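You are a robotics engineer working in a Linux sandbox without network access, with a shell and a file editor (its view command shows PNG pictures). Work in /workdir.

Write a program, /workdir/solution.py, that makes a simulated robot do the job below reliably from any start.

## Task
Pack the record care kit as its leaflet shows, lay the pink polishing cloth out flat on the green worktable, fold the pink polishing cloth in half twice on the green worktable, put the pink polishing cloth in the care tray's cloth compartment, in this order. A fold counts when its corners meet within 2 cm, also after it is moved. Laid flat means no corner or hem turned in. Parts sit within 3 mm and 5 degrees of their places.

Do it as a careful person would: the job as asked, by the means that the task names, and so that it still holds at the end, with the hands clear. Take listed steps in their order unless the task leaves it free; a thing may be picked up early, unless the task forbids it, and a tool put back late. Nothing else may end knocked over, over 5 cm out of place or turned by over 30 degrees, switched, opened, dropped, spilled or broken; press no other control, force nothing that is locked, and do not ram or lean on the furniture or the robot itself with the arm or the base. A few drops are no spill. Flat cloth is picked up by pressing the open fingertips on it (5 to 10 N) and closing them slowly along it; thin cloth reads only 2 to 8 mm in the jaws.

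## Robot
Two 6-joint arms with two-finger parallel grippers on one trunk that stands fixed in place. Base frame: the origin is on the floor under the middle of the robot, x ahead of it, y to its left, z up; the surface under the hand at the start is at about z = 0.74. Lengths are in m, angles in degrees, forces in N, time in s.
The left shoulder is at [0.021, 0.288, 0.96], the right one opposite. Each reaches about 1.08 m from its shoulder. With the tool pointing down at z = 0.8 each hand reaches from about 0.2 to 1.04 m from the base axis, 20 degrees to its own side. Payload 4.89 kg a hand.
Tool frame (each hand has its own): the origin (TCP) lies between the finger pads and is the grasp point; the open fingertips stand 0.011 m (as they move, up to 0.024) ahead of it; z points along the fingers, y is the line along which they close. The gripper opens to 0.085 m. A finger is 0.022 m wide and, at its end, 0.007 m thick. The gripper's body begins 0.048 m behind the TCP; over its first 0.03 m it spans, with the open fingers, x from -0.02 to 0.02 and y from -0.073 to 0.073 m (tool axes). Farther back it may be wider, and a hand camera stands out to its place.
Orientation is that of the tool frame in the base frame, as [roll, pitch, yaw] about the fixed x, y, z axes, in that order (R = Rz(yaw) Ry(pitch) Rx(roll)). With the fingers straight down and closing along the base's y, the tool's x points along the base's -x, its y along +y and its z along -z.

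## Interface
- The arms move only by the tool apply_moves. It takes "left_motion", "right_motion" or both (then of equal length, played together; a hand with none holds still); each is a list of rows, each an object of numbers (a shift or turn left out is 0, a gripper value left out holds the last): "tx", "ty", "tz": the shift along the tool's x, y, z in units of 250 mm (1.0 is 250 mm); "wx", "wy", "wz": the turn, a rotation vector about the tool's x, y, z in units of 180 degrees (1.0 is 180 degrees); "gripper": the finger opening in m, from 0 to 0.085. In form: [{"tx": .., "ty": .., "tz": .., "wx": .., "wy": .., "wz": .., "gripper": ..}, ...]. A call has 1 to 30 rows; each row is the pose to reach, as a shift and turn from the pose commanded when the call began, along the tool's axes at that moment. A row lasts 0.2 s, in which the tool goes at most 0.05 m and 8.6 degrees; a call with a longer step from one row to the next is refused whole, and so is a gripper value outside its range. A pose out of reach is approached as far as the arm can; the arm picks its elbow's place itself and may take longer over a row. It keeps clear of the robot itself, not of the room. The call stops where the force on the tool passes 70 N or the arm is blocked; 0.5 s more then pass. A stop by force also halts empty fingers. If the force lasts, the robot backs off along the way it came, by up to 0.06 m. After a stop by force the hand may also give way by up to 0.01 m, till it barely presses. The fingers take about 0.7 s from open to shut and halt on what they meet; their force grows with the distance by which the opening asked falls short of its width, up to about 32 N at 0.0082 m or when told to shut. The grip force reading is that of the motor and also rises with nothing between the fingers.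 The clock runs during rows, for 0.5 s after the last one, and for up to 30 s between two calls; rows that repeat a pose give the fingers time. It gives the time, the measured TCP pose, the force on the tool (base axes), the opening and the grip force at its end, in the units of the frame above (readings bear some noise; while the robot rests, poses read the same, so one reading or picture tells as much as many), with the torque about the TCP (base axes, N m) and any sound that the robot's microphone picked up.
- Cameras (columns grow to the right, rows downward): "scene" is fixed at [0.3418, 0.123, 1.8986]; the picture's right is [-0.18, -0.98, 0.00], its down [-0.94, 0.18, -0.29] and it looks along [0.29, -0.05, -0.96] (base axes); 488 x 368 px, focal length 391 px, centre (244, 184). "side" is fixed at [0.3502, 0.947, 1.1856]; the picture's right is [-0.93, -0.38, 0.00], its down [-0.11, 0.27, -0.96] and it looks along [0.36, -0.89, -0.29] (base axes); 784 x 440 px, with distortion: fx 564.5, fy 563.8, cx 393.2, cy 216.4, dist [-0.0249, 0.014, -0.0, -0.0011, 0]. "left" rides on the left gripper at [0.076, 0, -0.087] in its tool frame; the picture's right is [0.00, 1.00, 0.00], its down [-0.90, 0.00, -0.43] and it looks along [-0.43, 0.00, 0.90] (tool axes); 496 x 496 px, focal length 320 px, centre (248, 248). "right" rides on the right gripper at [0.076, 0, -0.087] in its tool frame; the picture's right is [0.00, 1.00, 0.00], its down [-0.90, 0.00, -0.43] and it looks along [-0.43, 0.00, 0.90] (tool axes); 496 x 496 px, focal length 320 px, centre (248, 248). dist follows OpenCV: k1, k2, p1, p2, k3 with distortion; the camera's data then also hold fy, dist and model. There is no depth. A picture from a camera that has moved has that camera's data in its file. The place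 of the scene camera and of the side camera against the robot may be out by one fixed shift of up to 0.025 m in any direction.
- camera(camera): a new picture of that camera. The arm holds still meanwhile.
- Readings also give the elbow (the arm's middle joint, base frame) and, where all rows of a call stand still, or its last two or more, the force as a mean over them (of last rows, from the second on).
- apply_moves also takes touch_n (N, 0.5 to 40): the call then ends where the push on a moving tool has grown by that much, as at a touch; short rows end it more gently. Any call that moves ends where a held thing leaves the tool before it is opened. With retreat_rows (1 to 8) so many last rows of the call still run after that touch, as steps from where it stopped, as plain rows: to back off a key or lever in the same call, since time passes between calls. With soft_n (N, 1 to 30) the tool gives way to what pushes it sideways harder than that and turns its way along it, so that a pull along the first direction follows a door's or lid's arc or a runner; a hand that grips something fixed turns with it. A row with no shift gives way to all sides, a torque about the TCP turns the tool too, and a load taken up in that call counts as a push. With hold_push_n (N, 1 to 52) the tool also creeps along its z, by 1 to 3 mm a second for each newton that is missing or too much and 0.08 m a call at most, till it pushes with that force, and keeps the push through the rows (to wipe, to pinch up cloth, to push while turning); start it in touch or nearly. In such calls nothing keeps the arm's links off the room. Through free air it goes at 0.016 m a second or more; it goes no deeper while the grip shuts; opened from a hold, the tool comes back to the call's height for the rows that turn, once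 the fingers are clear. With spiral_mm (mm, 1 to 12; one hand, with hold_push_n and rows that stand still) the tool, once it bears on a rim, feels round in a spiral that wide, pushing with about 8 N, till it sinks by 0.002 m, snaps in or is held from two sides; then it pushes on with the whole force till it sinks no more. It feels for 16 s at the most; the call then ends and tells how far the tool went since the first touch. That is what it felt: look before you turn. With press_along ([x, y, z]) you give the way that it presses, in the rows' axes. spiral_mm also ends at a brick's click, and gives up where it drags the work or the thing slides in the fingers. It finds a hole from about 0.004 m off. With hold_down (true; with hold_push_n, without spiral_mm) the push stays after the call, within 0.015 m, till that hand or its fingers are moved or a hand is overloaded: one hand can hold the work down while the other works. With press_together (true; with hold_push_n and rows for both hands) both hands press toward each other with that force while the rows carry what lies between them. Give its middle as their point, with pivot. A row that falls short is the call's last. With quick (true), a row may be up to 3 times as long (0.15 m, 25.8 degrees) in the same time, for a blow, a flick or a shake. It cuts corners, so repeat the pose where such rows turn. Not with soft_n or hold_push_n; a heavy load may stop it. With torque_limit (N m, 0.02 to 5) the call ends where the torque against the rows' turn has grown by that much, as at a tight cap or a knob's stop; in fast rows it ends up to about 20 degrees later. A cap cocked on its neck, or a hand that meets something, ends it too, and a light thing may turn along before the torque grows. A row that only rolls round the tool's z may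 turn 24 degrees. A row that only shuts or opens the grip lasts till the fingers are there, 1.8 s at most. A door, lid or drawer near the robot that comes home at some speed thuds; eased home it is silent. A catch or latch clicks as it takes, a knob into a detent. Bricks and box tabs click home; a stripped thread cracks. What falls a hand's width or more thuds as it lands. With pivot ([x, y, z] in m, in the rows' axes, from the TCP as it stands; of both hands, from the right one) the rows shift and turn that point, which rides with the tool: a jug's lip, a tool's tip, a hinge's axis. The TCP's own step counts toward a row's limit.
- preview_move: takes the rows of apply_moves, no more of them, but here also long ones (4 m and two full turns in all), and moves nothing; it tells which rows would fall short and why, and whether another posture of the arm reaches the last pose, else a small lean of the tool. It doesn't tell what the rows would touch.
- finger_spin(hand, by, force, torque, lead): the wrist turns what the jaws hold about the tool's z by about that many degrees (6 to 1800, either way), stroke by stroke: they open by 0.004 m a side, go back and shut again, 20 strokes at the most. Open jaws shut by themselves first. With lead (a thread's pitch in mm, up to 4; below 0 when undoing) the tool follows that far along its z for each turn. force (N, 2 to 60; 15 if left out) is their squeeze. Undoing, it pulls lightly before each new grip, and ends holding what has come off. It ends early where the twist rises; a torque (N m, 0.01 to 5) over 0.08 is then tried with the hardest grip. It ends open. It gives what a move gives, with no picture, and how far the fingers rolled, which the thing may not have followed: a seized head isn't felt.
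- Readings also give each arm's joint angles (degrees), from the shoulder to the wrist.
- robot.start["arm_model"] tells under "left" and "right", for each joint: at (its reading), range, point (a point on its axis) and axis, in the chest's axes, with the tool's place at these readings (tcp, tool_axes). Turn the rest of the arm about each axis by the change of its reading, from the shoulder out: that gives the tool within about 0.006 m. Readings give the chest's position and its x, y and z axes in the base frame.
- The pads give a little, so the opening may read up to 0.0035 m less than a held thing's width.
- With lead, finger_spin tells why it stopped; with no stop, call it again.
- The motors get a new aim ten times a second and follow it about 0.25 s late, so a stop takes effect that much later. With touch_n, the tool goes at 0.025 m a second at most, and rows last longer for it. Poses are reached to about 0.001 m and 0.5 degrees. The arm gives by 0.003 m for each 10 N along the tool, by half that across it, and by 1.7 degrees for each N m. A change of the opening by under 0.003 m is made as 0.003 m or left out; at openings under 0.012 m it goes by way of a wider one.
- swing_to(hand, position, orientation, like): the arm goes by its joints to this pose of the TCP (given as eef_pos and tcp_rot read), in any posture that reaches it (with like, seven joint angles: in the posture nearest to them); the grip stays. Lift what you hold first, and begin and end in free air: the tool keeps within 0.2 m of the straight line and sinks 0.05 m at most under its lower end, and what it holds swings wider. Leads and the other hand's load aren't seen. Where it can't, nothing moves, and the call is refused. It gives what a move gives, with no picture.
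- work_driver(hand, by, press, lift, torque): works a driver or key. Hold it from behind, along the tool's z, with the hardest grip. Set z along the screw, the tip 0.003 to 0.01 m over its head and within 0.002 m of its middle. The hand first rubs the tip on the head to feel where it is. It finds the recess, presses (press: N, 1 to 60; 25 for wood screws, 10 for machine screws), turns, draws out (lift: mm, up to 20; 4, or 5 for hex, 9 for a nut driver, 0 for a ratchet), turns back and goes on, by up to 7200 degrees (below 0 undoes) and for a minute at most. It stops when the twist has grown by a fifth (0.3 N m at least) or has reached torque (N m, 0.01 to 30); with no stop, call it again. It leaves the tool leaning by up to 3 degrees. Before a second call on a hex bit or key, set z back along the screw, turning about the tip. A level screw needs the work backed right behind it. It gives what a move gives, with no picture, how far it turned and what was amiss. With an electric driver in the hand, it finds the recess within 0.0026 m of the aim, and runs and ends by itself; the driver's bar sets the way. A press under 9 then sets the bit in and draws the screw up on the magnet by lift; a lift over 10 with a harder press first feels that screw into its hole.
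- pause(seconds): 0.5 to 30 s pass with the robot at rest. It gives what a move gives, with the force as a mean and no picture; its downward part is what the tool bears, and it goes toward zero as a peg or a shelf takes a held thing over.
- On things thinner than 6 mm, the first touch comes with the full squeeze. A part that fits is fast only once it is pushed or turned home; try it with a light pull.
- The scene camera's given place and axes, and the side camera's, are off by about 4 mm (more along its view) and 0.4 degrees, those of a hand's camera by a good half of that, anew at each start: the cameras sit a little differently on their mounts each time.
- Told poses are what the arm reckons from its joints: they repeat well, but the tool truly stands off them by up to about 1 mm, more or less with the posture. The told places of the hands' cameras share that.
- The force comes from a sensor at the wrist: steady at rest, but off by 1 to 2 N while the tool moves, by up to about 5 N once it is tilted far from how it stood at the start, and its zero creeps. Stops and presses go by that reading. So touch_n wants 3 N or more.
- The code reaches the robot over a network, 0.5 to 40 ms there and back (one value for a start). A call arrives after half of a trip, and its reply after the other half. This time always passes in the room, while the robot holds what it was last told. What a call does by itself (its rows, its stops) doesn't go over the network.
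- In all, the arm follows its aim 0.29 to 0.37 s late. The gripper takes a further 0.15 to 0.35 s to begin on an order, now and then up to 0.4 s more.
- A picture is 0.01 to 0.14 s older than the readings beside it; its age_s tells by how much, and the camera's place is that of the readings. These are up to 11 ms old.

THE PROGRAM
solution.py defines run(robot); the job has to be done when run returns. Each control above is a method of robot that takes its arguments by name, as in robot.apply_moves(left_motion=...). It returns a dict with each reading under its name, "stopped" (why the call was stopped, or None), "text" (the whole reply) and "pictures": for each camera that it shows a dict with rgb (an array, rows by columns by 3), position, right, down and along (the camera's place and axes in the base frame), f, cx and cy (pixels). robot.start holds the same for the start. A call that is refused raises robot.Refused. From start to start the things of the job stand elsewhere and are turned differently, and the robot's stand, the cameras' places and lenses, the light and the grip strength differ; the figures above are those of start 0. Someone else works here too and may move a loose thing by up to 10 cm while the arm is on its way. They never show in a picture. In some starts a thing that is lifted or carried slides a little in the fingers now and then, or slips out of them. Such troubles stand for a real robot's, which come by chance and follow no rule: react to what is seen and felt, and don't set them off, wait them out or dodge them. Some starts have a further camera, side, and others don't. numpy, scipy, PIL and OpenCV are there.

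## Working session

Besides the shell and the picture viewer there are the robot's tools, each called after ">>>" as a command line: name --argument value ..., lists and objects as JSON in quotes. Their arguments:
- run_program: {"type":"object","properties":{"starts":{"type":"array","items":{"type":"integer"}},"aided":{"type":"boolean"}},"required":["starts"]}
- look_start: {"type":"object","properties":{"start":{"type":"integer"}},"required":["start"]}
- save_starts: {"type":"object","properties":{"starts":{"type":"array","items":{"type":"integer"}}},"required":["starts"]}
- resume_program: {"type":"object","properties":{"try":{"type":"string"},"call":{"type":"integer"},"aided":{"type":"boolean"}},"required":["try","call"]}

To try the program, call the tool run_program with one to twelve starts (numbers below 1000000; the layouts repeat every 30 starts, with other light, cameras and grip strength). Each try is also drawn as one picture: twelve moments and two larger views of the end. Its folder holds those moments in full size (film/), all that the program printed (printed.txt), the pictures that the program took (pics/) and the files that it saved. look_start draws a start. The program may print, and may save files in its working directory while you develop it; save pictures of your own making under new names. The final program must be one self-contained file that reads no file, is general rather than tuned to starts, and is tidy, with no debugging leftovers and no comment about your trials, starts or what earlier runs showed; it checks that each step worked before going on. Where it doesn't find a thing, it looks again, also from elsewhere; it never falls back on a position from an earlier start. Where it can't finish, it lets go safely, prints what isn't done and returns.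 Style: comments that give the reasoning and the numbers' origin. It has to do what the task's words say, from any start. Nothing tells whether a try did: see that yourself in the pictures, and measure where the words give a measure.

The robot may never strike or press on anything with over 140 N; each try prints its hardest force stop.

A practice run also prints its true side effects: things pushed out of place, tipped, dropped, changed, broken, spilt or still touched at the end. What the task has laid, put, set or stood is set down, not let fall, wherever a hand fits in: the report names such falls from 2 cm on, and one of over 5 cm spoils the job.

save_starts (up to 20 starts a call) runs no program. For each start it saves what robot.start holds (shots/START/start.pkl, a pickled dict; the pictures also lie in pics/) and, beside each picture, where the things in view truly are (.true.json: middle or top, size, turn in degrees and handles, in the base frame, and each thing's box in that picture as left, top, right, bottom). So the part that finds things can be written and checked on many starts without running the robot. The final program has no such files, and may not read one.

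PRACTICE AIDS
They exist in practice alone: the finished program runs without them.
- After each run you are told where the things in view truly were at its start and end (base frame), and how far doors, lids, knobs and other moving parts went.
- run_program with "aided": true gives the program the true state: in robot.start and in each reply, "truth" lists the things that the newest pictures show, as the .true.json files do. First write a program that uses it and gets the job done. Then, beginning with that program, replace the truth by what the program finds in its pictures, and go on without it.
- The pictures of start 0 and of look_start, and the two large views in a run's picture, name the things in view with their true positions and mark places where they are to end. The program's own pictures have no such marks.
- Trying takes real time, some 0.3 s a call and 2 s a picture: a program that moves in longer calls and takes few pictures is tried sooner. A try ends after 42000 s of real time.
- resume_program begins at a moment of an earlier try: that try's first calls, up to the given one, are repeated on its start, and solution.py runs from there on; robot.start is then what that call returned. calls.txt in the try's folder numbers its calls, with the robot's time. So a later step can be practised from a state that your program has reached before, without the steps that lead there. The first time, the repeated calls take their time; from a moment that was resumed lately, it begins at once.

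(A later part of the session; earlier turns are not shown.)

```bash
cd /workdir; cat src/64_flatten.py
```

```text
# ------------------------------------------------------------------------------------------------
# Laying the cloth flat
# ------------------------------------------------------------------------------------------------

# A corner pinch's distance behind the tip, and its opening. Astride the corner, the fingers stand on the
# table and buckle up all that lies between them. On top of it, they gather the upper layer alone.
ASTRIDE, ON_TOP = (0.013, 0.060), (0.028, 0.046)
HANG_Z = TABLE_Z + 0.34             # from here the cloth hangs free, whichever points are held
HEM_APART = CLOTH_SIDE - 0.022       # the fingertips' distance with a hem just straight between them
# The hands' heights and ways as they lay the spread cloth down, one pair a row. They start briskly, so that the
# lower corners swing back before they land and aren't run over; they end slowly, so that the cloth isn't thrown.
SWEEP = ((0.225, 0.085), (0.175, 0.165), (0.125, 0.215), (0.100, 0.242), (0.075, 0.266), (0.050, 0.287),
         (0.025, 0.304), (0.006, 0.317), (0.006, 0.330))
FLATTEN_ROUNDS = 36

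# For each hand its pinches and its final yaw, and the way in which the hands move as they lay the cloth down.
Spread = collections.namedtuple("Spread", "pinches yaws way")


def lies_flat(cloth, share=0.955):
    """Whether the outline has that share of the cloth's area, its sides' length and four square corners.

    Ripples take up to 5 % off the area, a hem turned in by a finger's width 8 %. A corner turned in
    leaves two blunt ones, and hems that are rolled toward a corner make it pointed.
    """
    square = [corner.tip for corner in cloth.corners() if 60 < corner.angle < 110]
    return (cloth.area > share * CLOTH_SIDE ** 2 and cloth.sides().min() > (share - 0.005) * CLOTH_SIDE
            and all(any(dist(tip, point) < 0.008 for tip in square) for point in cloth.quad()))


class Flattener(ClothHands):
    """Opens the cloth by hanging it from two corners and dragging it down onto the table."""

    def __init__(self, bench):
        super().__init__(bench)
        self.rounds = iter(range(FLATTEN_ROUNDS))
        self.tried = []             # places where the hands have just been; other corners go before these
        self.untouched = True       # whether the cloth still lies as it was found
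        self.stuck = False          # whether the last spreading opened the cloth no further

    @property
    def landing(self):
        """Where a corner is drawn to: the spot's corner nearest to the right arm."""
        return self.spot - [0.10, 0.09]

    def worth(self, corner):
        return corner.chance * 0.4 ** sum(dist(corner.tip, point) < 0.04 for point in self.tried)

    def facing(self, corner):
        return unit(self.landing - corner.tip) @ corner.out

    def pairs(self, cloth, corners):
        """Pairs of corners with their worth as the two ends of a hem, best first."""
        rated = []
        for a, b in itertools.combinations(corners, 2):
            apart = dist(a.tip, b.tip) / CLOTH_SIDE
            # A hem in sight is no longer than the cloth's side; hung by a diagonal, the cloth stays doubled.
            fit = 0.04 if apart > 1.06 else apart ** 1.5 * (1.0 if cloth.between(a, b) < 1.07 * CLOTH_SIDE else 0.15)
            if apart > 0.35:
                rated.append((self.worth(a) * self.worth(b) * fit, a, b))
        return sorted(rated, key=lambda entry: -entry[0])

    def pinches_for(self, hand, corner, yaw):
        ways = (ON_TOP, ASTRIDE) if self.stuck and corner.angle > 75 else (ASTRIDE, ON_TOP)
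        fingers = [corner.tip - 0.016 * corner.out + side * left_of(corner.out) for side in (-0.035, 0.035)]
        return self.pinches(hand, yaw, [(corner.tip - depth * corner.out, opening) for depth, opening in ways],
                            ground=max(map(self.ground_at, fingers)))

    def hanging(self, way, apart, yaws, z):
        """Both hands' poses over the end of the spot from which the cloth is laid that way."""
        middle = self.spot + 0.015 * AHEAD - way * (CLOTH_SIDE / 2 + 0.055)
        return {hand: self.reaching(hand, level(middle + SIDES[hand] * apart / 2, z), yaws[hand]) for hand in HANDS}

    def plan_spread(self, cloth, **corners):
        """How to spread the cloth by these two corners, or None if the arms can't take them."""
        across = corners["left"].tip - corners["right"].tip
        apart, heading = np.linalg.norm(across), bearing(across)
        # The wrists meet unless the right hand is well beside the left arm, or far behind the left hand.
        beside = heading - bearing(corners["left"].tip - self.arms.axis["left"])
        if heading > 120 or apart < np.interp(beside, (25, 40, 65), (0.235, 0.20, 0.14), left=1):
            return None
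        # The cloth stays on the side of the hem where it lies now, so that its corners aren't turned over.
        way = AHEAD * np.sign((cloth.points.mean(0) - corners["right"].tip) @ left_of(across))
        pinches, yaws = {}, {}
        for hand, side in SIDES.items():
            corner = corners[hand]
            turn = 90 - heading + wrap(bearing(way + side) - bearing(corner.out) - 90 + heading)
            for yaw in self.yaws_for(hand, corner.tip, bearing(-corner.out), self.spot + CLOTH_SIDE / 2 * side, turn):
                camera_between = toward(yaw) @ unit(across) * side[1] > 0.3
                if not pinches.get(hand) and (apart > 0.21 or not camera_between):
                    pinches[hand], yaws[hand] = self.pinches_for(hand, corner, yaw), yaw + turn
            if not pinches.get(hand) or self.ground_at(corner.tip) > TABLE_Z:
                return None
        return Spread(pinches, yaws, way)

    def spread(self, pinches, yaws, way):
        """Lift two corners, draw them apart till the cloth is taut, and lay it down; tell whether that went well."""
        def apart():
            return dist(*map(self.tip, HANDS))

        taut_z, laid = TABLE_Z + CLOTH_SIDE + 0.03, False
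        if not self.take(**pinches):
            self.tried += [pinches[hand][0].frame[:2, 3] for hand in HANDS if not self.holds(hand)]
        elif self.lift(HANDS, 0.12) and self.arms.move(**self.hanging(way, apart() - 0.01, yaws, HANG_Z)):
            taut = not self.arms.move(step=0.005, options={"touch_n": 3}, **self.hanging(way, HEM_APART, yaws, HANG_Z))
            laid = (self.holds(*HANDS) and self.arms.move(**self.hanging(way, apart() - 0.005 * taut, yaws, taut_z))
                    and self.drape(HANDS, way, SWEEP, step=0.13, turn=20.0, settle=1, options={"quick": True}))
        if laid:
            self.unpinch(HANDS, 0.050)
            self.place, self.tried = self.spot, [self.tip(hand)[:2] for hand in HANDS]
        # If one hand has lost its corner on the way, the other lays the cloth out alone.
        holding = [hand for hand in HANDS if self.holds(hand)]
        if len(holding) == 1 and self.tip(holding[0])[2] > TABLE_Z + 0.05:
            self.let_go(OTHER[holding[0]])
            self.arms.move(**{OTHER[holding[0]]: at_height(self.arms.aim[OTHER[holding[0]]], SAFE_Z + 0.1)})
            self.aside(OTHER[holding[0]])
            self.draw(holding[0], self.yaw(holding[0]), hang=True)
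        else:
            self.let_go(*HANDS)
        return laid

    def slack_way(self, cloth):
        """The direction, toward the spot, of that middle line which ripples have shortened more."""
        way = min(map(cloth.axis, (AHEAD, LEFT)), key=lambda out: (cloth.edge(out) - cloth.edge(-out)) @ out)
        return way if way @ (self.spot - cloth.middle) > 0 else -way

    def trailing_way(self, cloth, way):
        """That way or its opposite, whichever makes the least complete corner trail, so that it unrolls."""
        worst = max(cloth.box(), key=lambda corner: dist(cloth.points, corner).min())
        return way * np.sign(way @ (cloth.middle - worst))

    def smooth(self, cloth, way, length=0.035):
        """Drag the cloth on under the open fingertips, by the middle of the hem that faces that way.

        A hem sags between the hands that hold its ends, and that leaves a ridge behind it.
        """
        out = cloth.axis(way)
        hem = cloth.edge(out) - 0.005 * out
        for hand in sorted(HANDS, key=lambda hand: abs(dist(hem, self.arms.axis[hand]) - 0.65)):
            ends = self.pinches(hand, wrap(bearing(out), 180), [(hem, WIDE_OPEN), (hem + length * out, WIDE_OPEN)])
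            if ends and self.approach(**{hand: ends[0]}) and self.set_down(**{hand: ends[0]}):
                self.press([hand], LIGHT_PRESS)
                self.arms.move(step=0.007, options={"sprung": True},
                               **{hand: shifted(self.arms.aim[hand], level(length * out))})
                self.lift([hand], 0.03)
                return

    def draw(self, hand, yaw, hang):
        """Bring the held corner to the landing with the rest trailing behind, low or after hanging it free."""
        start = self.spot + [0.12, 0.11 if hand == "left" else -0.02] if hang else self.tip(hand)[:2]
        way = unit(self.landing - start)
        path = [shifted(self.arms.aim[hand], 0.06 * UP), self.reaching(hand, level(start, HANG_Z), yaw)] if hang else []
        path += [self.reaching(hand, level(self.landing - back * way, TABLE_Z + z), yaw)
                 for back, z in ((0.03, 0.02), (0.0, 0.006))]
        if self.arms.move(step=0.035, **{hand: path}):
            self.place, self.tried = self.landing - 0.13 * way, [self.landing]
        else:
            self.tried.append(start)
        self.let_go(hand)

    def pull(self, corner):
        """Draw one corner to where the right hand has room for it; tell whether a hand could get at it.

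        Dragged outward over the table, the cloth unrolls. A corner that faces elsewhere would be dragged
        over the heap, so then the cloth is hung up and laid down afresh.
        """
        away = self.landing - corner.tip
        hang = np.linalg.norm(away) < 0.08 or self.facing(corner) < -0.45 or self.ground_at(corner.tip) > TABLE_Z
        turn = wrap(bearing(-AHEAD - LEFT if hang else away) - bearing(corner.out))
        for hand in HANDS:
            for yaw in self.yaws_for(hand, corner.tip, bearing(-corner.out), self.landing, turn):
                pinches = self.pinches_for(hand, corner, yaw)
                if not pinches:
                    continue
                if self.take(**{hand: pinches}):
                    self.draw(hand, yaw + turn, hang)
                else:
                    self.tried.append(corner.tip)
                    self.let_go(hand)
                return True
        return False

    def choose_spread(self, cloth, pulled):
        """The plan for the best pair of corners that the arms can take. After a pull any fair pair will do."""
        pairs = self.pairs(cloth, cloth.corners())
        plans = (self.plan_spread(cloth, left=left, right=right) for worth, a, b in pairs
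                 if worth >= (0.15 if pulled else 0.4) * pairs[0][0] for left, right in ((a, b), (b, a)))
        return next(filter(None, plans), None)

    def pull_best(self, cloth):
        """Pull the most promising corner that a hand can get at, or else the middle of a side.

        A cloth that was let fall lies in pleats along the heap's length; drawn across them, it opens most.
        """
        corners = sorted(cloth.corners(), key=lambda corner: -self.worth(corner) * (1.3 + self.facing(corner)))
        if self.untouched:
            corners, self.untouched = [cloth.prong(self.landing)] + corners, False
        blunt = [Corner(cloth.edge(out), out, 180, 0.0, 0.0) for out in (-AHEAD, LEFT, -LEFT, AHEAD)]
        if not any(map(self.pull, corners + blunt)):
            raise GiveUp("no hand gets at the cloth")

    def lay_flat(self):
        """Work at the cloth till it lies flat, and return its outline."""
        share, misses, last, laid_toward, drags = 0.0, 0, None, None, []
        for round_number in self.rounds:
            cloth = self.see()
            # Much handling leaves creases that don't lie down again, so a little more is allowed for them.
            if lies_flat(cloth, np.interp(round_number, (7, 18), (0.955, 0.935))):
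                return cloth
            before, share = share, cloth.area / CLOTH_SIDE ** 2
            self.stuck = not self.stuck and share < 1.1 * before < 0.7
            # Hands and fingers need 25 mm of bare table round a corner, so an open cloth is kept off the board.
            crowding = self.spot[1] - CLOTH_SIDE / 2 - cloth.points[:, 1].min()
            if last == "spread" and share > 0.82 or last == "pull" and share > 0.88:
                self.smooth(cloth, laid_toward if last == "spread" else self.slack_way(cloth))
                last, drags = "smooth", [AHEAD, LEFT]
                continue
            # Each pinch creases a corner and a drag does not, so drags are tried before another spreading.
            if last == "smooth" and drags and share > 0.91:
                self.smooth(cloth, self.trailing_way(cloth, drags.pop(0)), 0.045)
                continue
            if last != "shift" and share > 0.6 and 0.012 < crowding < 0.07:
                self.smooth(cloth, LEFT, crowding + 0.015)
                last = "shift"
                continue
            # A heap hides its hems, so it is drawn out first; so is a cloth that twice wouldn't be spread.
            pulled = last in ("pull", "shift")
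            plan = self.choose_spread(cloth, pulled) if misses < 2 and (pulled or share > 0.45) else None
            if plan is None:
                self.pull_best(cloth)
                misses, last = 0, "pull"
            elif self.spread(*plan):
                misses, last, laid_toward = 0, "spread", plan.way
            else:
                misses, last = misses + 1, "miss"
        raise GiveUp("the cloth could not be laid flat")
```

```bash
cd /workdir; cat src/66_fold.py src/68_stow.py src/90_run.py
```

```text
# ------------------------------------------------------------------------------------------------
# Folding the cloth
# ------------------------------------------------------------------------------------------------

FOLD_OPENINGS = (0.046, 0.054, 0.040)   # narrower jaws raise no pleat, much wider ones a flat-topped one
STRIP_HEADING = 15                      # nearer to straight ahead, the two wrists would meet
HALF_HANG = 0.113                       # how far half the cloth hangs below the fingertips, less the pleat
LEAD = 30                               # the hands' lean into the way they go as they lay a fold down
SPLAY = 8                               # the right hand's lean away from the left one, for the wrists' room
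ARCH_OPENING = 0.075                    # the arch is some 60 mm wide at its foot
ARCH_TILT = 3.0                         # the jaws' tilt; it leaves 3 mm more to the half that will lie underneath
ARCH_FLANK = 0.050                      # what those jaws gather of each half, with what has risen before
ARCH_CREST = ARCH_FLANK - 0.018         # the right fingertips, 18 mm below the crest, stand so much higher


def lies_folded(cloth, length, tolerance):
    """Whether the outline is that of a neat fold, half the cloth's side wide and that long.

    A fold's bulge and the blur add some 5 mm to each span; layers that miss each other add their offset.
    """
    excess = cloth.spans() - [CLOTH_SIDE / 2, length]
    return (excess.min() > -0.015 and excess.max() < tolerance and cloth.sides().min() > CLOTH_SIDE / 2 - 0.018
            and cloth.area > 0.9 * length * CLOTH_SIDE / 2)


def hem_ends(view, near, out):
    """The two ends of the strip's side that faces that way, seen from a hand just over it; or None."""
    pixels = np.argwhere(ndimage.binary_opening(pink_in(view)))[:, ::-1]
    points = view.on_plane(pixels, TABLE_Z + 0.003)[:, :2] - near
    points = points[dist(points, 0) < 0.17]
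    along, outward = points @ left_of(out), points @ out
    # The side's middle rises with the arch, so its place is taken where it still lies on the table.
    bands = [outward[abs(along - at) < 0.008] for at in (-0.055, 0.055)]
    if not all(map(len, bands)):
        return None
    side = near + out * np.mean([band.max() for band in bands])
    return np.array([side + left_of(out) * along[np.argmax(outward + sign * along)] for sign in (-1, 1)])


class Folder(Flattener):
    """Folds the flat cloth twice.

    Each time it is lifted by the line of the fold to be. Its halves then hang alike, so their corners meet
    without being aimed at. They flare by some 25 mm, which the hands' lead and a drag over the table take
    out of the half that comes to lie underneath.
    """

    def fold_once(self, cloth):
        """Double the cloth from the middles of its side hems, into a strip that points at the robot."""
        outs = {hand: cloth.axis(side) for hand, side in SIDES.items()}
        heading = bearing(outs["left"])
        points = {hand: cloth.edge(out) - 0.010 * out for hand, out in outs.items()}
        if self.take(**{hand: self.pinches(hand, heading, [(points[hand], opening) for opening in FOLD_OPENINGS])
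                        for hand in HANDS}):
            self.lay_strip(heading)
        self.let_go(*HANDS)

    def lay_strip(self, heading, drag=0.075):
        """Lift the held middle line, turn it from that heading to the strip's, and lay it down."""
        tips, way = np.array([self.tip(hand)[:2] for hand in HANDS]), toward(STRIP_HEADING - 90)
        middle, end = tips.mean(0), self.spot + 0.05 * way
        start, tracks = end - (HALF_HANG + drag) * way, {hand: [] for hand in HANDS}
        for (hand, side), share in itertools.product(SIDES.items(), np.linspace(0, 1, 6)):
            turn = share * (STRIP_HEADING - heading)
            point = middle + share * (start - middle) + side[1] * dist(*tips) / 2 * toward(heading + turn)
            tracks[hand].append(self.reaching(hand, level(point, TABLE_Z + HALF_HANG + 0.022),
                                              self.yaw(hand) + turn, self.lean(hand) + share * LEAD * way))
        self.place = end - 0.06 * way
        if self.arms.move(step=0.03, settle=2, **tracks):
            self.drape(HANDS, way, trailing(HALF_HANG, drag), LEAD)

    def fold_twice(self, cloth):
        """Double the strip, whose fold lies on the right and whose two hems lie on the left.

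        Nothing ties those hems together, and a pinch there often misses the lower one. So the right hand
        pinches the fold and tips it up, which arches both layers, and the left jaws clamp that arch.
        """
        out = cloth.axis(LEFT)
        fold, hems = cloth.edge(-out) + 0.010 * out, cloth.edge(out) - 0.004 * out
        foot, apart = self.raise_arch(fold, hems, out), dist(fold, hems) - 0.002
        if foot is not None and self.clamp_arch(foot, out, apart):
            self.lay_arch(out, apart)
        self.let_go(*HANDS)

    def raise_arch(self, fold, hems, out):
        """Pinch the strip at the fold and tip it up; returns where the hems' middle has gone, or None."""
        roll = (4 - SPLAY) * out
        right = self.pinches("right", bearing(out), [(fold, FOLD_OPENINGS[0])], roll)
        left = self.pinches("left", bearing(out) - 180, [(hems + 0.012 * out, WIDE_OPEN)])
        if not (left and right and self.approach(left=left[0], right=right[0])):
            return None
        # The strip may have been moved since it was seen.
        before = hem_ends(self.bench.look("left"), hems, out)
        if before is None or dist(before.mean(0), hems) > 0.016 or not self.set_down(right=right[0]):
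            return None
        self.close(["right"], firmly=True)
        tipped = with_tip(level(fold, TABLE_Z + 0.034), self.yaw("right"), roll - 18 * out)
        if not (self.holds("right") and self.arms.move(step=0.008, turn=5, settle=1, right=tipped)):
            return None
        # An arch that reaches the hems draws their ends together by some 30 mm.
        after = hem_ends(self.bench.look("left"), hems, out)
        if after is None or dist(*before) - dist(*after) < 0.008:
            return None
        return hems + after.mean(0) - before.mean(0)

    def clamp_arch(self, foot, out, apart):
        """Shut the left jaws on the arch's flanks, while the right hand rises with its crest.

        The fingertips stay 8 mm over the table. Pressing on it, they would drag the upper layer alone.
        """
        arms = self.arms
        left = self.pinches("left", bearing(out) - 180, [(foot, ARCH_OPENING)], -ARCH_TILT * left_of(out))
        if not (left and arms.move(left=shifted(left[0].frame, 0.07 * UP), grip={"left": ARCH_OPENING})
                and arms.move(left=shifted(left[0].frame, 0.008 * UP), step=0.02, settle=1)):
            return False
        crest = with_tip(level(foot - apart * out, TABLE_Z + 0.014 + ARCH_CREST), self.yaw("right"),
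                         -(SPLAY + 10) * out)
        gaps = np.linspace(arms.gap("left"), 0, 7)
        tracks = {"left": [shifted(arms.aim["left"], (fingertip(gap) - fingertip(gaps[0])) * UP)
                           for gap in np.pad(np.maximum(gaps, 0.006), (1, 2), "edge")],
                  "right": [arms.aim["right"]] * 2 + arms.line("right", arms.aim["right"], crest, 6) + [crest] * 2}
        if not arms.play(tracks, {"left": [None, *closing(gaps), None, None, None]}, sprung=True):
            arms.move(right=crest, grip={"left": 0.0}, settle=3)
        arms.set_grip(left=0.0)
        return self.holds(*HANDS)

    def lay_arch(self, out, apart, drag=0.07):
        """Lift the clamped strip clear of the table, and lay it down with the new fold toward the robot."""
        arms, way, hang = self.arms, left_of(out), CLOTH_SIDE / 2 - ARCH_FLANK
        yaws, lead = {hand: self.yaw(hand) for hand in HANDS}, LEAD + 3

        def right_at(point, crest_lean, lean):
            crest = ARCH_CREST * spin(level(left_of(way)), crest_lean) @ UP
            return self.reaching("right", point - level(apart * out) + crest, yaws["right"], lean * way - SPLAY * out)

        def carry(marks, lean, step):
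            points = [level(point, TABLE_Z + height) for point, height in marks]
            return arms.move(left=[self.reaching("left", point, yaws["left"], lean * way) for point in points],
                             right=[right_at(point, lean, lean) for point in points], step=step, settle=1)

        end = self.spot + (0.075 - ARCH_CREST) * way + apart / 2 * out
        start = end - (hang + drag) * way
        marks = [(start + run * way, height) for height, run in trailing(hang, drag, 0.008)[::2]] + [(end, 0.008)]
        if not (carry([(self.tip("left"), hang + 0.015)], 0, 0.025) and carry([(start, hang + 0.02)], lead, 0.03)
                and carry(marks, lead, 0.03)):
            return
        self.place = end - 0.06 * out
        # The left hand leaves sideways. The right one then leads the crest over and down, lest it fall back.
        arms.set_grip(left=0.022)
        arms.move(step=0.02, left=[shifted(arms.aim["left"], level(run * out, rise))
                                   for run, rise in ((0.035, 0.004), (0.07, 0.04))])
        arms.move(step=0.015, right=[right_at(level(end + run * way, TABLE_Z + 0.006), angle, lead)
                                     for angle, run in ((60, 0.002), (90, 0.006))])

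    def fold(self, cloth, slack):
        """Fold the flat cloth twice; returns its outline, or None if a fold isn't neat."""
        for step, length, z, tolerance in ((self.fold_once, CLOTH_SIDE, 0.002, 0.014),
                                           (self.fold_twice, CLOTH_SIDE / 2, 0.004, 0.015)):
            before = cloth.area
            for _ in range(3):
                step(cloth)
                cloth = self.see((0.34, 0.42, 0.48), TABLE_Z + z)
                if cloth.area < 0.95 * before:      # else the hands missed it, and it lies as it did
                    break
            if not lies_folded(cloth, length, tolerance + slack):
                return None
        return cloth


# ------------------------------------------------------------------------------------------------
# Stowing the cloth
# ------------------------------------------------------------------------------------------------

EDGE_PINCH = (0.006, 0.040)             # depth and opening; a bigger bite draws the top layer off the others
STOW_REACH = 0.043                      # the held place ends this far beyond the compartment's middle
RUN_UP = 0.17                           # from this far before that middle the cloth is drawn straight in
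# The fingertips' way from the compartment's middle, and their height.
OVER_THE_RIM = ((-0.15, TRAY_TOP + 0.022), (-0.10, TRAY_TOP + 0.029), (-0.03, TRAY_TOP + 0.022),
                (0.015, TRAY_TOP), (STOW_REACH, POCKET_FLOOR + 0.006))
FOLD_TRIES = 8


class Stower(Folder):
    """Draws the folded cloth into the tray."""

    @property
    def bay(self):
        return apply(self.bench.tray, [CLOTH_BAY[0], 0, 0])[:2]

    def find_tray(self):
        self.bench.track_tray([self.view_of(self.bench.tray[:2, 3], 0.36)])

    def way_in(self):
        """Points on the table that the cloth is drawn past, and the way along which it then enters the tray."""
        to_foam = unit(self.bench.tray[:2, 3] - self.bay)
        if to_foam @ LEFT < 0:
            return [self.bay - RUN_UP * to_foam], to_foam
        # The compartment is at the tray's other end. The cloth goes along behind the tray, and a little
        # too far, since what trails cuts the corner.
        way = left_of(to_foam)
        return [self.bay - (RUN_UP + 0.02) * way + ahead * to_foam for ahead in (0.46, -0.24)], way

    def plan_stowing(self, edge, out, way):
        """A hand that can take the cloth at this edge and end in the compartment, its pinch and its yaw."""
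        turn, end = wrap(bearing(way) - bearing(out)), self.bay + STOW_REACH * way
        for hand in ("right", "left"):
            for yaw in self.yaws_for(hand, edge, bearing(out) + 90, end, turn):
                # The hand leans so that one finger stands on the table and the other on the four layers.
                pinches = self.pinches(hand, yaw, [(edge - EDGE_PINCH[0] * out, EDGE_PINCH[1])], 5 * out)
                released = with_tip(level(end + 0.012 * way, POCKET_FLOOR + 0.006), yaw + turn)
                if pinches and self.is_clear(hand, released, 0.030):
                    return hand, pinches, yaw
        raise GiveUp("no hand gets from the folded cloth to its compartment")

    def stow(self, cloth):
        """Take the folded cloth by its second fold, which wraps all its layers, and draw it over the rim.

        Its loose corners stay on the ground, one on the other; hanging free they would part.
        """
        out = cloth.axis(-AHEAD)
        points, way = self.way_in()
        hand, pinches, yaw = self.plan_stowing(cloth.edge(out), out, way)
        if self.take(drift=-out, **{hand: pinches}):
            held = self.tip(hand)[:2]
            legs = list(zip([held] + points, points))
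            turns = [np.clip(wrap(bearing(goal - start) - bearing(out)), -60, 120) for start, goal in legs]
            # It is first turned on the spot, so that it is never pushed.
            radius = dist(held, cloth.middle)
            path = [self.reaching(hand, level(held + radius * (toward(bearing(out) + turn) - out), TABLE_Z + 0.02),
                                  yaw + turn) for turn in np.linspace(0, turns[0], 5)[1:]]
            legs[0] = tip_of(path[-1])[:2], points[0]
            path += [self.reaching(hand, level(start + share * (goal - start), TABLE_Z + 0.035), yaw + turn)
                     for (start, goal), turn in zip(legs, turns) for share in (0.3, 0.7)]
            yaw += wrap(bearing(way) - bearing(out))
            path += [self.reaching(hand, level(self.bay + run * way, z), yaw) for run, z in OVER_THE_RIM]
            if (self.arms.move(step=0.022, **{hand: path[:-3]})
                    and self.arms.move(step=0.018, settle=1, **{hand: path[-3:]})):
                # The hand moves on as it opens, so that the rear finger doesn't push the upper layer back.
                self.arms.play({hand: [shifted(self.arms.aim[hand], level(run * way))
                                       for run in (0, 0.004, 0.008, 0.012, 0.012)]},
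                               {hand: [0.016, 0.023, 0.030, None, None]})
                self.place = self.bay
        self.let_go(hand)

    def put_away(self, cloth, slack):
        """Stow the folded cloth, and tell whether it then lies in its compartment, still folded."""
        for _ in range(3):
            self.find_tray()
            self.stow(cloth)
            cloth = self.see((0.30, 0.40), POCKET_FLOOR + 0.004)
            if self.ground_at(cloth.middle) > TABLE_Z:
                break
            cloth = self.see((0.34, 0.42), TABLE_Z + 0.004)
            if not lies_folded(cloth, CLOTH_SIDE / 2, 0.015 + slack):
                return False
        self.find_tray()
        points = apply(inverse(self.bench.tray), np.insert(cloth.points, 2, 0, axis=1)) - [CLOTH_BAY[0], 0, 0]
        # Laying it down leaves a wave or two in it, so its outline is less even than on the table.
        excess = cloth.spans() - CLOTH_SIDE / 2
        return outside(CLOTH_BAY[1], points).max() < 0.002 and excess.min() > -0.020 and excess.max() < 0.016 + slack

    def finish(self):
        """Lay flat, fold and stow; whatever goes amiss on the way, the cloth is laid flat again."""
        self.survey()
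        for attempt in range(FOLD_TRIES):
            # Handling stretches the cloth and leaves creases in it, so later tries are allowed a little more.
            slack = 0.0005 * attempt
            cloth = self.fold(self.lay_flat(), slack)
            if cloth and self.put_away(cloth, slack):
                return
        raise GiveUp("the cloth does not lie neatly folded in its compartment")


# ------------------------------------------------------------------------------------------------
# The job
# ------------------------------------------------------------------------------------------------

def stand_clear(packer, folder):
    """Set down whatever is held, and take both hands up."""
    if packer.part is not None and packer.holding():
        try:
            packer.set_down()
        except GiveUp:
            # With no free place for it, the part goes down where the hand is.
            packer.arms.move(right=at_height(packer.arms.aim["right"], TABLE_Z), step=0.005, options={"touch_n": 4})
            packer.let_go(packer.width + RELEASE)
    holding = [hand for hand in HANDS if folder.holds(hand)]
    if holding and folder.bare is not None:
        folder.let_go(*holding)
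    folder.rise()


def run(robot):
    bench = Bench(robot)
    packer, folder = Packer(bench), Stower(bench)
    undone = ["packing the kit", "laying the cloth flat, folding it and stowing it"]
    try:
        bench.take_stock()
        packer.pack_all()
        undone.pop(0)
        folder.finish()
        undone = ["the last check of the kit"]
        packer.pack_all()
        print("The kit is packed, and the cloth lies folded twice in its compartment.")
    except (GiveUp, robot.Refused) as trouble:
        print(f"Stopped, because {trouble}. Not done: {'; '.join(undone)}.")
    stand_clear(packer, folder)
```

```bash
cd /workdir; cat src/00_head.py src/10_arms.py src/60_outline.py
```

```text
"""Pack the record care kit, lay the polishing cloth flat, fold it twice and stow it.

Lengths are in metres and angles in degrees; poses are 4 x 4 matrices in the base frame.
"""
import collections
import copy
import functools
import itertools

import cv2
import numpy as np
from scipy import ndimage, optimize
from scipy.spatial.transform import Rotation

HANDS = ("left", "right")
OTHER = {"left": "right", "right": "left"}
UP = np.array([0.0, 0.0, 1.0])


class GiveUp(Exception):
    """A step cannot be finished; the message says what is left undone."""


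# ------------------------------------------------------------------------------------------------
# Geometry
# ------------------------------------------------------------------------------------------------

def unit(vector):
    vector = np.asarray(vector, float)
    return vector / np.maximum(np.linalg.norm(vector, axis=-1, keepdims=True), 1e-12)


def dist(a, b):
    return np.linalg.norm(np.asarray(a) - np.asarray(b), axis=-1)


def wrap(angle, period=360.0):
    return (angle + period / 2) % period - period / 2


def bearing(vector):
    return np.degrees(np.arctan2(vector[1], vector[0]))


def toward(angle):
    """The level unit vector with that bearing, as (x, y)."""
    return np.array([np.cos(np.radians(angle)), np.sin(np.radians(angle))])


def spin(axis, angle):
    return Rotation.from_rotvec(unit(axis) * np.radians(angle)).as_matrix()


def angle_between(a, b):
    return np.degrees(np.arccos(np.clip(unit(a) @ unit(b), -1.0, 1.0)))


def swing(a, b):
    """The smallest rotation that takes direction a to direction b."""
    axis = np.cross(a, b)
    return spin(axis if np.linalg.norm(axis) > 1e-9 else [1, 0, 0], angle_between(a, b))


def pose(position, rotation=np.eye(3)):
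    result = np.eye(4)
    result[:3, :3], result[:3, 3] = rotation, position
    return result


def shifted(frame, shift):
    return pose(frame[:3, 3] + shift, frame[:3, :3])


def at_height(frame, z):
    return pose([*frame[:2, 3], z], frame[:3, :3])


def apply(frame, points):
    return np.asarray(points) @ frame[:3, :3].T + frame[:3, 3]


def inverse(frame):
    return pose(-frame[:3, :3].T @ frame[:3, 3], frame[:3, :3].T)


def nudged(frame, change):
    """The frame shifted by change[:3] and turned about its own origin by the vector change[3:]."""
    return pose(frame[:3, 3] + change[:3], Rotation.from_rotvec(change[3:]).as_matrix() @ frame[:3, :3])


def turn_between(a, b):
    return np.degrees(Rotation.from_matrix(a[:3, :3].T @ b[:3, :3]).magnitude())


# ------------------------------------------------------------------------------------------------
# Arms
# ------------------------------------------------------------------------------------------------

DOWN = np.diag([-1.0, 1.0, -1.0])   # fingers down, closing along y, camera on the robot's side
WIDE_OPEN = 0.085
# Lengths read off arm_model. The wrist lies beside the plane of upper arm and forearm.
SHOULDER_Z, ARM_LENGTH, WRIST_OFFSET, WRIST_LINK, WRIST_TO_TCP = 0.96, 0.425 + 0.392, 0.133, 0.100, 0.242
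WRIST_RANGE = 168.0                 # the last joint has +-175 degrees
FULL_STRETCH = 0.98                 # beyond this the elbow is so straight that moves fall short


def tool(position, yaw=0.0, lean=(0.0, 0.0)):
    """Fingers down, turned by yaw; lean is a level vector (degrees long) that the body tips toward."""
    return pose(position, spin([-lean[1], lean[0], 0], np.hypot(*lean)) @ spin(UP, yaw) @ DOWN)


def fingertip(opening):
    """How far the fingertips stand ahead of the TCP: 11 mm open, 24 mm shut, on a 57 mm link's arc."""
    link = 0.05715
    return 0.024 - link * (0.9957 - np.sqrt(1 - ((opening / 2 - 0.0053) / link) ** 2))


class Arms:
    """Moves the hands through base-frame poses. Rows count from the last commanded pose, so that is kept."""

    def __init__(self, robot):
        self.robot = robot
        self.reply = robot.start
        self.axis = {hand: np.array(robot.start["arm_model"][hand]["point"][0][:2]) for hand in HANDS}
        self.aim = {hand: self.pose(hand) for hand in HANDS}

    def pose(self, hand):
        rotation = Rotation.from_euler("xyz", self.reply[hand + "_tcp_rot"], degrees=True)
        return pose(self.reply[hand + "_eef_pos"], rotation.as_matrix())

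    def gap(self, hand):
        return self.reply[hand + "_finger_gap"]

    def force(self, hand):
        return np.array(self.reply[hand + "_ft_force"])

    def slack_yaw(self, hand, position):
        """The yaw at which the wrist's last joint is in the middle of its range there."""
        reach = np.asarray(position)[:2] - self.axis[hand]
        beside = np.degrees(np.arcsin(min(WRIST_OFFSET / np.linalg.norm(reach), 0.9)))
        return bearing(reach) + (beside if hand == "left" else -beside)

    def stretch(self, hand, frame):
        """The share of their joint length that upper arm and forearm have to span for this tool pose."""
        wrist = apply(frame, [0, 0, -WRIST_TO_TCP])
        radius = np.sqrt(max(dist(wrist[:2], self.axis[hand]) ** 2 - WRIST_OFFSET ** 2, 0))
        # The link before the wrist lies in the arm's plane, square to the tool.
        link = WRIST_LINK * unit([-frame[2, 2], frame[:2, 2] @ toward(self.slack_yaw(hand, wrist))])
        return dist([radius, wrist[2] - SHOULDER_Z], link) / ARM_LENGTH

    def split(self, hand, frame):
        """A tool pose's lean (a rotation vector) and its yaw, unwrapped into the wrist's range."""
        lean = swing(UP, -frame[:3, 2])
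        middle = self.slack_yaw(hand, frame[:3, 3])
        yaw = bearing(-(lean.T @ frame[:3, 0]))
        return Rotation.from_matrix(lean).as_rotvec(), middle + wrap(yaw - middle)

    def wrist_allows(self, hand, frame):
        return abs(self.split(hand, frame)[1] - self.slack_yaw(hand, frame[:3, 3])) < WRIST_RANGE

    def rows_needed(self, hand, start, goal, step, turn):
        (lean_a, yaw_a), (lean_b, yaw_b) = self.split(hand, start), self.split(hand, goal)
        sweep = np.degrees(dist(lean_a, lean_b)), abs(yaw_b - yaw_a)
        angle = np.hypot(*sweep) + 0.4 * min(sweep)
        return max(1, int(np.ceil(max(dist(start[:3, 3], goal[:3, 3]) / step, angle / turn))))

    def line(self, hand, start, goal, count):
        """Poses on the straight way to the goal; the yaw goes round the way that the wrist can."""
        (lean_a, yaw_a), (lean_b, yaw_b) = self.split(hand, start), self.split(hand, goal)
        return [pose(start[:3, 3] + s * (goal[:3, 3] - start[:3, 3]),
                     Rotation.from_rotvec(lean_a + s * (lean_b - lean_a)).as_matrix()
                     @ spin(UP, yaw_a + s * (yaw_b - yaw_a)) @ DOWN)
                for s in np.arange(1, count + 1) / count]

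    def route(self, goals, step=0.048, turn=8.2):
        """For each hand, poses through its list of goals; both hands reach each goal together."""
        goals = {hand: way if isinstance(way, list) else [way] for hand, way in goals.items()}
        tracks = {hand: [self.aim[hand]] for hand in goals}
        for leg in zip(*goals.values()):
            count = max(self.rows_needed(hand, tracks[hand][-1], goal, step, turn)
                        for hand, goal in zip(goals, leg))
            for hand, goal in zip(goals, leg):
                tracks[hand] += self.line(hand, tracks[hand][-1], goal, count)
        return {hand: track[1:] for hand, track in tracks.items()}

    def rows(self, hand, track, openings=None):
        rows = []
        for index, frame in enumerate(track):
            change = inverse(self.aim[hand]) @ frame
            values = [*change[:3, 3] / 0.25, *Rotation.from_matrix(change[:3, :3]).as_rotvec() / np.pi]
            rows.append(dict(zip(("tx", "ty", "tz", "wx", "wy", "wz"), map(float, values))))
            if openings is not None and openings[index] is not None:
                rows[-1]["gripper"] = float(np.clip(openings[index], 0.0, WIDE_OPEN))
        return rows

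    def play(self, tracks, grip=None, sprung=False, **options):
        """Run the tracks, a pose a row, and tell whether they were run to their end.

        grip gives a hand's opening: one value for all rows, or a list with one for each.
        With sprung the hands are meant to bear on something, and stay short of their poses.
        """
        count = len(next(iter(tracks.values())))
        openings = {hand: value if isinstance(value, list) else [value] * count
                    for hand, value in (grip or {}).items()}
        for first in range(0, count, 30):
            chunk = slice(first, first + 30)
            motions = {hand + "_motion": self.rows(hand, track[chunk], openings.get(hand, [None] * count)[chunk])
                       for hand, track in tracks.items()}
            self.reply = self.robot.apply_moves(**motions, **options)
            goals = {hand: track[chunk][-1] for hand, track in tracks.items()}
            if sprung and not self.reply["stopped"]:
                self.aim.update(goals)
                continue
            # A row that falls short ends the call without notice, so the poses are compared.
            arrived = not self.reply["stopped"] and all(
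                dist(self.pose(hand)[:3, 3], goal[:3, 3]) < 0.006 and turn_between(self.pose(hand), goal) < 3
                for hand, goal in goals.items())
            # The commanded pose is never told. Readings scatter round it by 0.5 mm, so after a plain
            # move it is put halfway between goal and reading, and errors die away instead of adding up.
            for hand, goal in goals.items():
                plain = arrived and "hold_push_n" not in options
                self.aim[hand] = self.line(hand, goal, self.pose(hand), 2)[0] if plain else self.pose(hand)
            if not arrived:
                return False
        return True

    def move(self, grip=None, step=0.048, turn=8.2, settle=0, options=None, **goals):
        """Straight moves through the given poses (left=..., right=...), then `settle` rows at rest."""
        tracks = {hand: track + track[-1:] * settle for hand, track in self.route(goals, step, turn).items()}
        return self.play(tracks, grip, **(options or {}))

    def travel(self, grip=None, **goals):
        """A brisk move through free air, with a row at rest so that a picture can follow."""
        return self.move(grip, step=0.075, turn=20.0, settle=1, options={"quick": True}, **goals)

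    def set_grip(self, **openings):
        return self.play({hand: [self.aim[hand]] for hand in openings}, openings)

    def can_reach(self, **goals):
        """Whether the hands would get through these poses, by the robot's own preview."""
        tracks = self.route(goals, step=0.25, turn=60.0)
        reply = self.robot.preview_move(**{hand + "_motion": self.rows(hand, track)
                                           for hand, track in tracks.items()})
        return not any("fall short" in key for key in reply)


# ------------------------------------------------------------------------------------------------
# Seeing the cloth
# ------------------------------------------------------------------------------------------------

CLOTH_SIDE = 0.255

# A pointed place of the outline: where its flanks meet, its bisector (pointing off the cloth), its angle,
# the chance that it is one of the cloth's four own corners, and how far round the outline it lies.
Corner = collections.namedtuple("Corner", "tip out angle chance run")


def left_of(vector):
    return np.stack([-vector[..., 1], vector[..., 0]], -1)


def pink_in(view):
    red, green, blue = np.moveaxis(view.smooth + 10, -1, 0)
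    return (red > 1.3 * green) & (blue > 0.95 * green) & (red > 1.15 * blue) & (view.clear > 0)


class Outline:
    """The outline of the pink cloth in a view, as points 1 mm apart, anticlockwise on a level plane.

    The cloth is plain, and neither hems nor layers show on it, so all is read from this outline.
    """

    def __init__(self, view, pixels, z):
        self.view, self.z = view, z
        points = view.on_plane(pixels, z)[:, :2]
        self.area = cv2.contourArea(points.astype(np.float32), oriented=True)
        order = slice(None, None, 1 if self.area > 0 else -1)
        points, self.area = points[order], abs(self.area)
        real = view.sample(cv2.erode(view.clear, np.ones((7, 7)), borderValue=0), pixels[order]) > 0.99
        points = ndimage.gaussian_filter1d(points, 1.0, axis=0, mode="wrap")
        run = np.concatenate([[0], np.cumsum(dist(points[1:], points[:-1]))])
        marks = np.arange(0, run[-1], 0.001)
        self.points = np.column_stack([np.interp(marks, run, values) for values in points.T])
        self.real = np.interp(marks, run, real) > 0.99      # false along the fingers and the picture's border
        self.middle = (self.points.min(0) + self.points.max(0)) / 2

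    @classmethod
    def find(cls, view, z=TABLE_Z + 0.002):
        """The largest pink patch in the view, or None. The kit's red and purple parts are far smaller."""
        pink = ndimage.binary_opening(ndimage.binary_fill_holes(pink_in(view)), iterations=1)
        borders, _ = cv2.findContours(pink.astype(np.uint8), cv2.RETR_EXTERNAL, cv2.CHAIN_APPROX_NONE)
        outlines = [cls(view, border[:, 0].astype(float), z) for border in borders if len(border) > 100]
        return max((outline for outline in outlines if outline.area > 0.003), key=lambda o: o.area, default=None)

    def flank(self, index, way):
        """The 30 mm that leave that point: their middle, their direction, and two signs of a fold there.

        A hem lies flat. A fold is round, so its rim has another sheen than the rest and shades the table.
        """
        points = self.points.take(index + way * np.arange(5, 30), 0, mode="wrap")
        middle = points.mean(0)
        direction = np.linalg.svd(points - middle, full_matrices=False)[2][0]
        direction *= np.sign(direction @ (points[-1] - points[0]))

        def colour(first, last):
            strip = points[3:, None] + way * left_of(direction) * np.arange(first, last + 1)[:, None] / 1000
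            pixels = self.view.project(np.insert(strip, 2, self.z, axis=2))
            return np.log(self.view.sample(self.view.smooth, pixels) + 10).mean(1)

        sheen = abs(np.median((colour(3, 5) - colour(10, 16)) @ [1, -1, 0]))
        return middle, direction, sheen, np.median((colour(-22, -14) - colour(-6, -3)).mean(1))

    def corners(self):
        """The pointed places of the outline."""
        back, ahead = (unit(np.roll(self.points, shift, 0) - self.points) for shift in (18, -18))
        bend = np.degrees(np.arctan2((left_of(-back) * ahead).sum(1), (-back * ahead).sum(1)))
        seen = ndimage.minimum_filter1d(self.real, 41, mode="wrap")
        found = []
        for index in np.flatnonzero((bend == ndimage.maximum_filter1d(bend, 31, mode="wrap")) & (bend > 35) & seen):
            (p, q), (a, b), sheens, shades = zip(self.flank(index, -1), self.flank(index, 1))
            angle, out = angle_between(a, b), -unit(a + b)
            near = self.points.take(index + np.arange(-10, 11), 0, mode="wrap")
            tip = near[(near @ out).argmax()]
            if 30 < angle < 150:
                crossing = p + a * ((q - p) @ left_of(b)) / (a @ left_of(b))
                tip = crossing if dist(crossing, tip) < 0.005 else tip
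            # Where a fold ends in a hem the angle is 90 degrees or more, so the sharper, the likelier a corner.
            # The weights are a logistic fit to some 700 labelled points.
            odds = np.exp(1.65 - 0.037 * max(angle, 60) - 0.79 * np.log(max(sheens) + 0.01) - 4.7 * max(max(shades), 0))
            found.append(Corner(tip, out, angle, odds / (1 + odds), index / 1000))
        return found

    def between(self, a, b):
        """The shorter way along the outline from one corner to another."""
        return abs(wrap(a.run - b.run, len(self.points) / 1000))

    def box(self):
        """The corners of the smallest rectangle round it."""
        return cv2.boxPoints(cv2.minAreaRect((1000 * self.points).astype(np.float32))) / 1000

    def quad(self):
        """The four outermost points, anticlockwise, for a cloth that lies as a rectangle."""
        box = self.box()
        outward = toward(bearing(box[1] - box[0]) + 45 + 90 * np.arange(4)).T
        tips = self.points[(self.points @ outward.T).argmax(0)]
        return tips + 0.0015 * outward       # blur rounds off that much

    def axis(self, near):
        """The direction of that pair of its sides which runs nearest to the given one."""
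        sides = np.roll(self.quad(), -1, 0) - self.quad()
        ways = unit([sides[0] - sides[2], sides[1] - sides[3], sides[2] - sides[0], sides[3] - sides[1]])
        return ways[(ways @ near).argmax()]

    def edge(self, out):
        """The middle of the side that faces that way: its outermost point within a finger's width.

        A rolled corner or a ripple shortens the side at one end, so the middle is taken from the nearest
        chord behind it that has the cloth's full length.
        """
        outward, along = self.points @ out, self.points @ left_of(out)
        chords = {depth: along[abs(outward.max() - outward - depth) < 0.003] for depth in np.arange(0.02, 0.11, 0.01)}
        depth = min((depth for depth in chords if len(chords[depth])),
                    key=lambda depth: abs(np.ptp(chords[depth]) - CLOTH_SIDE) + 0.03 * depth)
        middle = (chords[depth].min() + chords[depth].max()) / 2
        return middle * left_of(out) + out * outward[abs(along - middle) < 0.011].max()

    def prong(self, near):
        """What sticks out farthest across a heap's length, on the side that is nearer to that point."""
        middle = self.points.mean(0)
        across = np.linalg.svd(self.points - middle, full_matrices=False)[2][1]
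        across *= np.sign(across @ (near - middle))
        tip = self.points[(self.points @ across).argmax()]
        return min(self.corners() + [None], key=lambda corner: dist(corner.tip, tip) if corner else 0.02) \
            or Corner(tip, across, 180, 0.0, 0.0)

    def spans(self):
        """Its extent along its two axes, the smaller first."""
        return np.sort([np.ptp(self.points @ self.axis(way)) for way in np.eye(2)])

    def sides(self):
        return dist(self.quad(), np.roll(self.quad(), -1, 0))
```

```bash
cd /workdir; cat dev/n1.py dev/n3.py dev/c0.py dev/build.sh dev/R.sh
```

```text
LIMIT[0] = 1500
import random as _random
ORDER = [0, 1, 2, 3]; AX = [AHEAD]
def look_truth():
    SPY[0].camera('scene'); return np.array(TRUTH['pink polishing cloth']['own_corners']) * 1000, 1000 * (TRUTH['pink polishing cloth']['top_z'] - TABLE_Z)
def now_truth(): return np.array(TRUTH['pink polishing cloth']['own_corners']) * 1000, 1000 * (TRUTH['pink polishing cloth']['top_z'] - TABLE_Z)
def f0(a): return ' '.join('%4.0f' % x for x in a)
def strip_order(u):
    S, top = now_truth(); far = np.argsort(-S[:, :2] @ u)
    a, b = far[:2]; na = [k for k in far[2:] if (k - a) % 2][0]; nb = [k for k in far[2:] if k != na][0]
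    ORDER[:] = [a, b, nb, na] if S[a, 2] + S[na, 2] > S[b, 2] + S[nb, 2] else [b, a, na, nb]
    return S[ORDER], top
def rec(tag, cloth):
    u = AX[0]; F, top = now_truth(); F = F[ORDER]; D = F - F[0]
    err = max(dist(a, b) for a in F for b in F)
    log('R', tag, 'v%d' % SPY[0].n, '| al', f0(D[1:, :2] @ u), 'lat', f0(D[1:, :2] @ left_of(u)), 'dz', f0(D[1:, 2]), 'top %.0f' % top, '| err %.0f' % err, 'spans %s' % (1000 * cloth.spans()).round(1), 'real %.0f' % (_time.time() - SPY[0].t0))
_lf = lies_folded
def lies_folded(cloth, length, tol):
    ok = _lf(cloth, length, tol)
    try:
        if length > 0.2:
            u = AX[0] = -left_of(cloth.axis(LEFT)); S, top = strip_order(u); v = left_of(u)
            log('R strip', ok, 'v%d' % SPY[0].n, 'far', f0([(S[1] - S[0])[:2] @ u, (S[1] - S[0])[:2] @ v]), 'near', f0([(S[2] - S[3])[:2] @ u, (S[2] - S[3])[:2] @ v]), 'top %.0f' % top, 'spans', (1000 * cloth.spans()).round(), 'real %.0f' % (_time.time() - SPY[0].t0))
        else: rec('quarter %s' % ok, cloth)
    except Exception as e: log('R ?', ok, (1000 * cloth.spans()).round())
    return ok
_see3 = ClothHands.see
def see3(self, *a, **k):
    o = _see3(self, *a, **k)
    if len(a) > 1 and a[1] > POCKET_FLOOR:
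        rec('tray', o); _pickle.dump((self.bench.tray, self.bench.mount, self.bench.gains), open('tray%d.pkl' % SPY[0].n, 'wb'))
    return o
ClothHands.see = see3
_pa = Stower.put_away
def pa(self, *a):
    ok = _pa(self, *a); log('R put_away', ok); return ok
Stower.put_away = pa
def tell(owner, name, text):
    old = getattr(owner, name)
    def g(self, *a, **k):
        r = old(self, *a, **k); log('R', name, text(self, r, *a)); return r
    setattr(owner, name, g)
tell(Folder, 'raise_arch', lambda s, r, fold, hems, out: 'None' if r is None else '%s gap %.1f' % ((1000 * (r - hems)).round(), 1000 * s.arms.gap('right')))
tell(Folder, 'clamp_arch', lambda s, r, *a: '%s %.1f' % (r, 1000 * s.arms.gap('left')))
tell(Flattener, 'lay_flat', lambda s, r: 'open %s area %.3f real %.0f' % (TRUTH['pink polishing cloth']['lies_open'], r.area / CLOTH_SIDE ** 2, _time.time() - SPY[0].t0))
_tk = ClothHands.take
def tk(self, *a, **k):
    r = _tk(self, *a, **k)
    if SPY[0].tag.startswith('stow'): log('R stowgrip', r, *['%.1f' % (1000 * self.arms.gap(h)) for h in k if h in HANDS])
    return r
ClothHands.take = tk
trace(Packer, 'pack', enter=True); trace(Packer, 'pick', 'insert', 'set_down', 'all_seated')
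LIMIT[0] = 800
def body(r, f):
    global ARCH_TILT
    ARCH_TILT = [2.5, 5.5][variant(2, 1)]; log('R tilt', ARCH_TILT)
    f.finish()
run = guarded(body)
def truth(tag):
    t = TRUTH.get('pink polishing cloth')
    if not t: return np.zeros((4, 3))
    C = np.array(t['own_corners']); d = lambda i, j: '%.0f' % (1000 * dist(C[i], C[j]))
    log('CLOTH', tag, *['%.0f,%.0f,%.0f' % tuple((c - [0, 0, TABLE_Z]) * 1000) for c in C], 'open', t['lies_open'], 'top %.0f' % (1000 * (t['top_z'] - TABLE_Z)), 'd', d(0, 1), d(1, 2), d(2, 3), d(3, 0), 'x', d(0, 2), d(1, 3)); LAST[:] = C; return C
LAST = np.zeros((4, 3))
def who(tip):
    d = dist(LAST[:, :2], tip); return '*%d' % d.argmin() if d.min() < 0.015 else '-'
_see = ClothHands.see
def see(self, *a, **k):
    o = _see(self, *a, **k); C = truth('see'); q = o.quad()
    log('  OUT sides', (dist(q, np.roll(q, -1, 0)) * 1000).round(), 'span', (1000 * o.spans()).round(), 'area %.3f' % (o.area / CLOTH_SIDE ** 2), 'FLAT' * bool(lies_flat(o)), o.real.all(), *['%.0f,%.0f:%.2f%s' % (*c.tip * 1000, c.chance, who(c.tip)) for c in sorted(o.corners(), key=lambda c: -c.chance)[:5]])
    return o
ClothHands.see = see
_lg = ClothHands.let_go
def lg(self, *hands, **kw):
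    SPY[0].camera('scene'); truth('letgo'); _lg(self, *hands, **kw)
ClothHands.let_go = lg
_dr = ClothHands.drape
def dr(self, hands, *a, **kw):
    SPY[0].camera('side' if 'side' in SPY[0].start.get('pictures', {'side': 1}) else 'scene'); truth('hanging')
    log('  GRIP', *['%s:%s/%.0f' % (h[0], dist(LAST, self.tip(h)).argmin(), 1000 * dist(LAST, self.tip(h)).min()) for h in hands], '%.0f' % (1000 * dist(*map(self.tip, HANDS))), a[0])
    return _dr(self, hands, *a, **kw)
ClothHands.drape = dr
_pi = ClothHands.close
def pi(self, hands, **k):
    g = {h: self.arms.gap(h) for h in hands}; _pi(self, hands, **k)
    if SPY[0].tag.startswith(('fold_twice', 'stow')): SPY[0].camera(list(hands)[0]); truth('taken')
    log('  PINCH', *['%s %.0f,%.0f g%.0f lean%.0f -> %.1f;' % (h[0], *self.tip(h)[:2] * 1000, g[h] * 1000, np.hypot(*self.lean(h)), 1000 * self.arms.gap(h)) for h in hands])
ClothHands.close = pi
_su = ClothHands.survey
def su(self):
    _su(self); log('SPOT', self.spot, self.far_x, TRUTH.get('green worktable', {}).get('top'))
ClothHands.survey = su
trace(Flattener, 'smooth', 'spread', 'pull', 'draw', 'lay_flat', enter=True); trace(Folder, 'fold_once', 'fold_twice', enter=True); trace(Stower, 'stow', 'put_away', enter=True); trace(ClothHands, 'take', 'drape')

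def prepare(robot):
    """Stock, the two parts left of the board, survey."""
    r = Spy(robot); SPY.append(r); bench = Bench(r)
    bench.take_stock(); _pickle.dump((bench.mount, bench.tray), open('mount.pkl', 'wb'))
    if not _os.environ.get('NOPACK'):
        packer = Packer(bench)
        for part in [p for p in KIT if TN[p.name].startswith(('silver', 'blue'))]:
            for k in range(1, 5):
                if part not in bench.packed and (part not in bench.loose or part.middle(bench.loose[part])[1] > bench.tray[1, 3] + 0.12 or k > 1): packer.pack(part, k)
    f = Stower(bench); return r, f
def variant(n, salt=0):
    import zlib
    return zlib.crc32(repr((salt, SPY[0].start['pictures']['scene']['rgb'][::40, ::40].sum())).encode()) % n
def guarded(body):
    def run(robot):
        try: body(*prepare(robot)); log('DONE')
        except GiveUp as e: log('GIVEUP', e)
        except Exception:
            import traceback; log('CRASH', traceback.format_exc())
        SPY[0].camera('scene'); truth('end')
    return run
def cheat():
    """Corner chances and pairs from the truth."""
    def worth(self, c): return (1.0 if dist(LAST[:, :2], c.tip).min() < 0.009 else 0.3 if who(c.tip) != '-' else 0.05) * c.chance * 0.4 ** sum(dist(c.tip, p) < 0.04 for p in self.tried)
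    Flattener.worth = worth
    old = Flattener.pairs
    def pairs(self, cloth, corners):
        odd = lambda a, b: (dist(LAST[:, :2], a.tip).argmin() - dist(LAST[:, :2], b.tip).argmin()) % 2
        return sorted([(w * (1 if odd(a, b) else 0.05), a, b) for w, a, b in old(self, cloth, corners)], key=lambda e: -e[0])
    Flattener.pairs = pairs
LIMIT = [4800]
_see2 = ClothHands.see
def see2(self, *a, **k):
    if _time.time() - SPY[0].t0 > LIMIT[0] and SPY[0].tag.startswith('lay_flat'):
        _see2(self, *a, **k); raise GiveUp('dev time')
    return _see2(self, *a, **k)
ClothHands.see = see2
#!/bin/bash
cd /workdir; cat $(ls src/*.py | grep -v 90_run) dev/shim.py dev/trace.py "$@" > solution.py
#!/bin/bash
for r in /workdir/runs/$1*; do echo "== ${r##*/} $(grep -o 'real [0-9]*/[0-9]*' $r/log.txt | tail -1)"; grep -E '^R |GIVEUP|CRASH|Error' $r/log.txt | sed 's/^R / /; s/   */ /g' | grep -E "${2:-.}"; done
```

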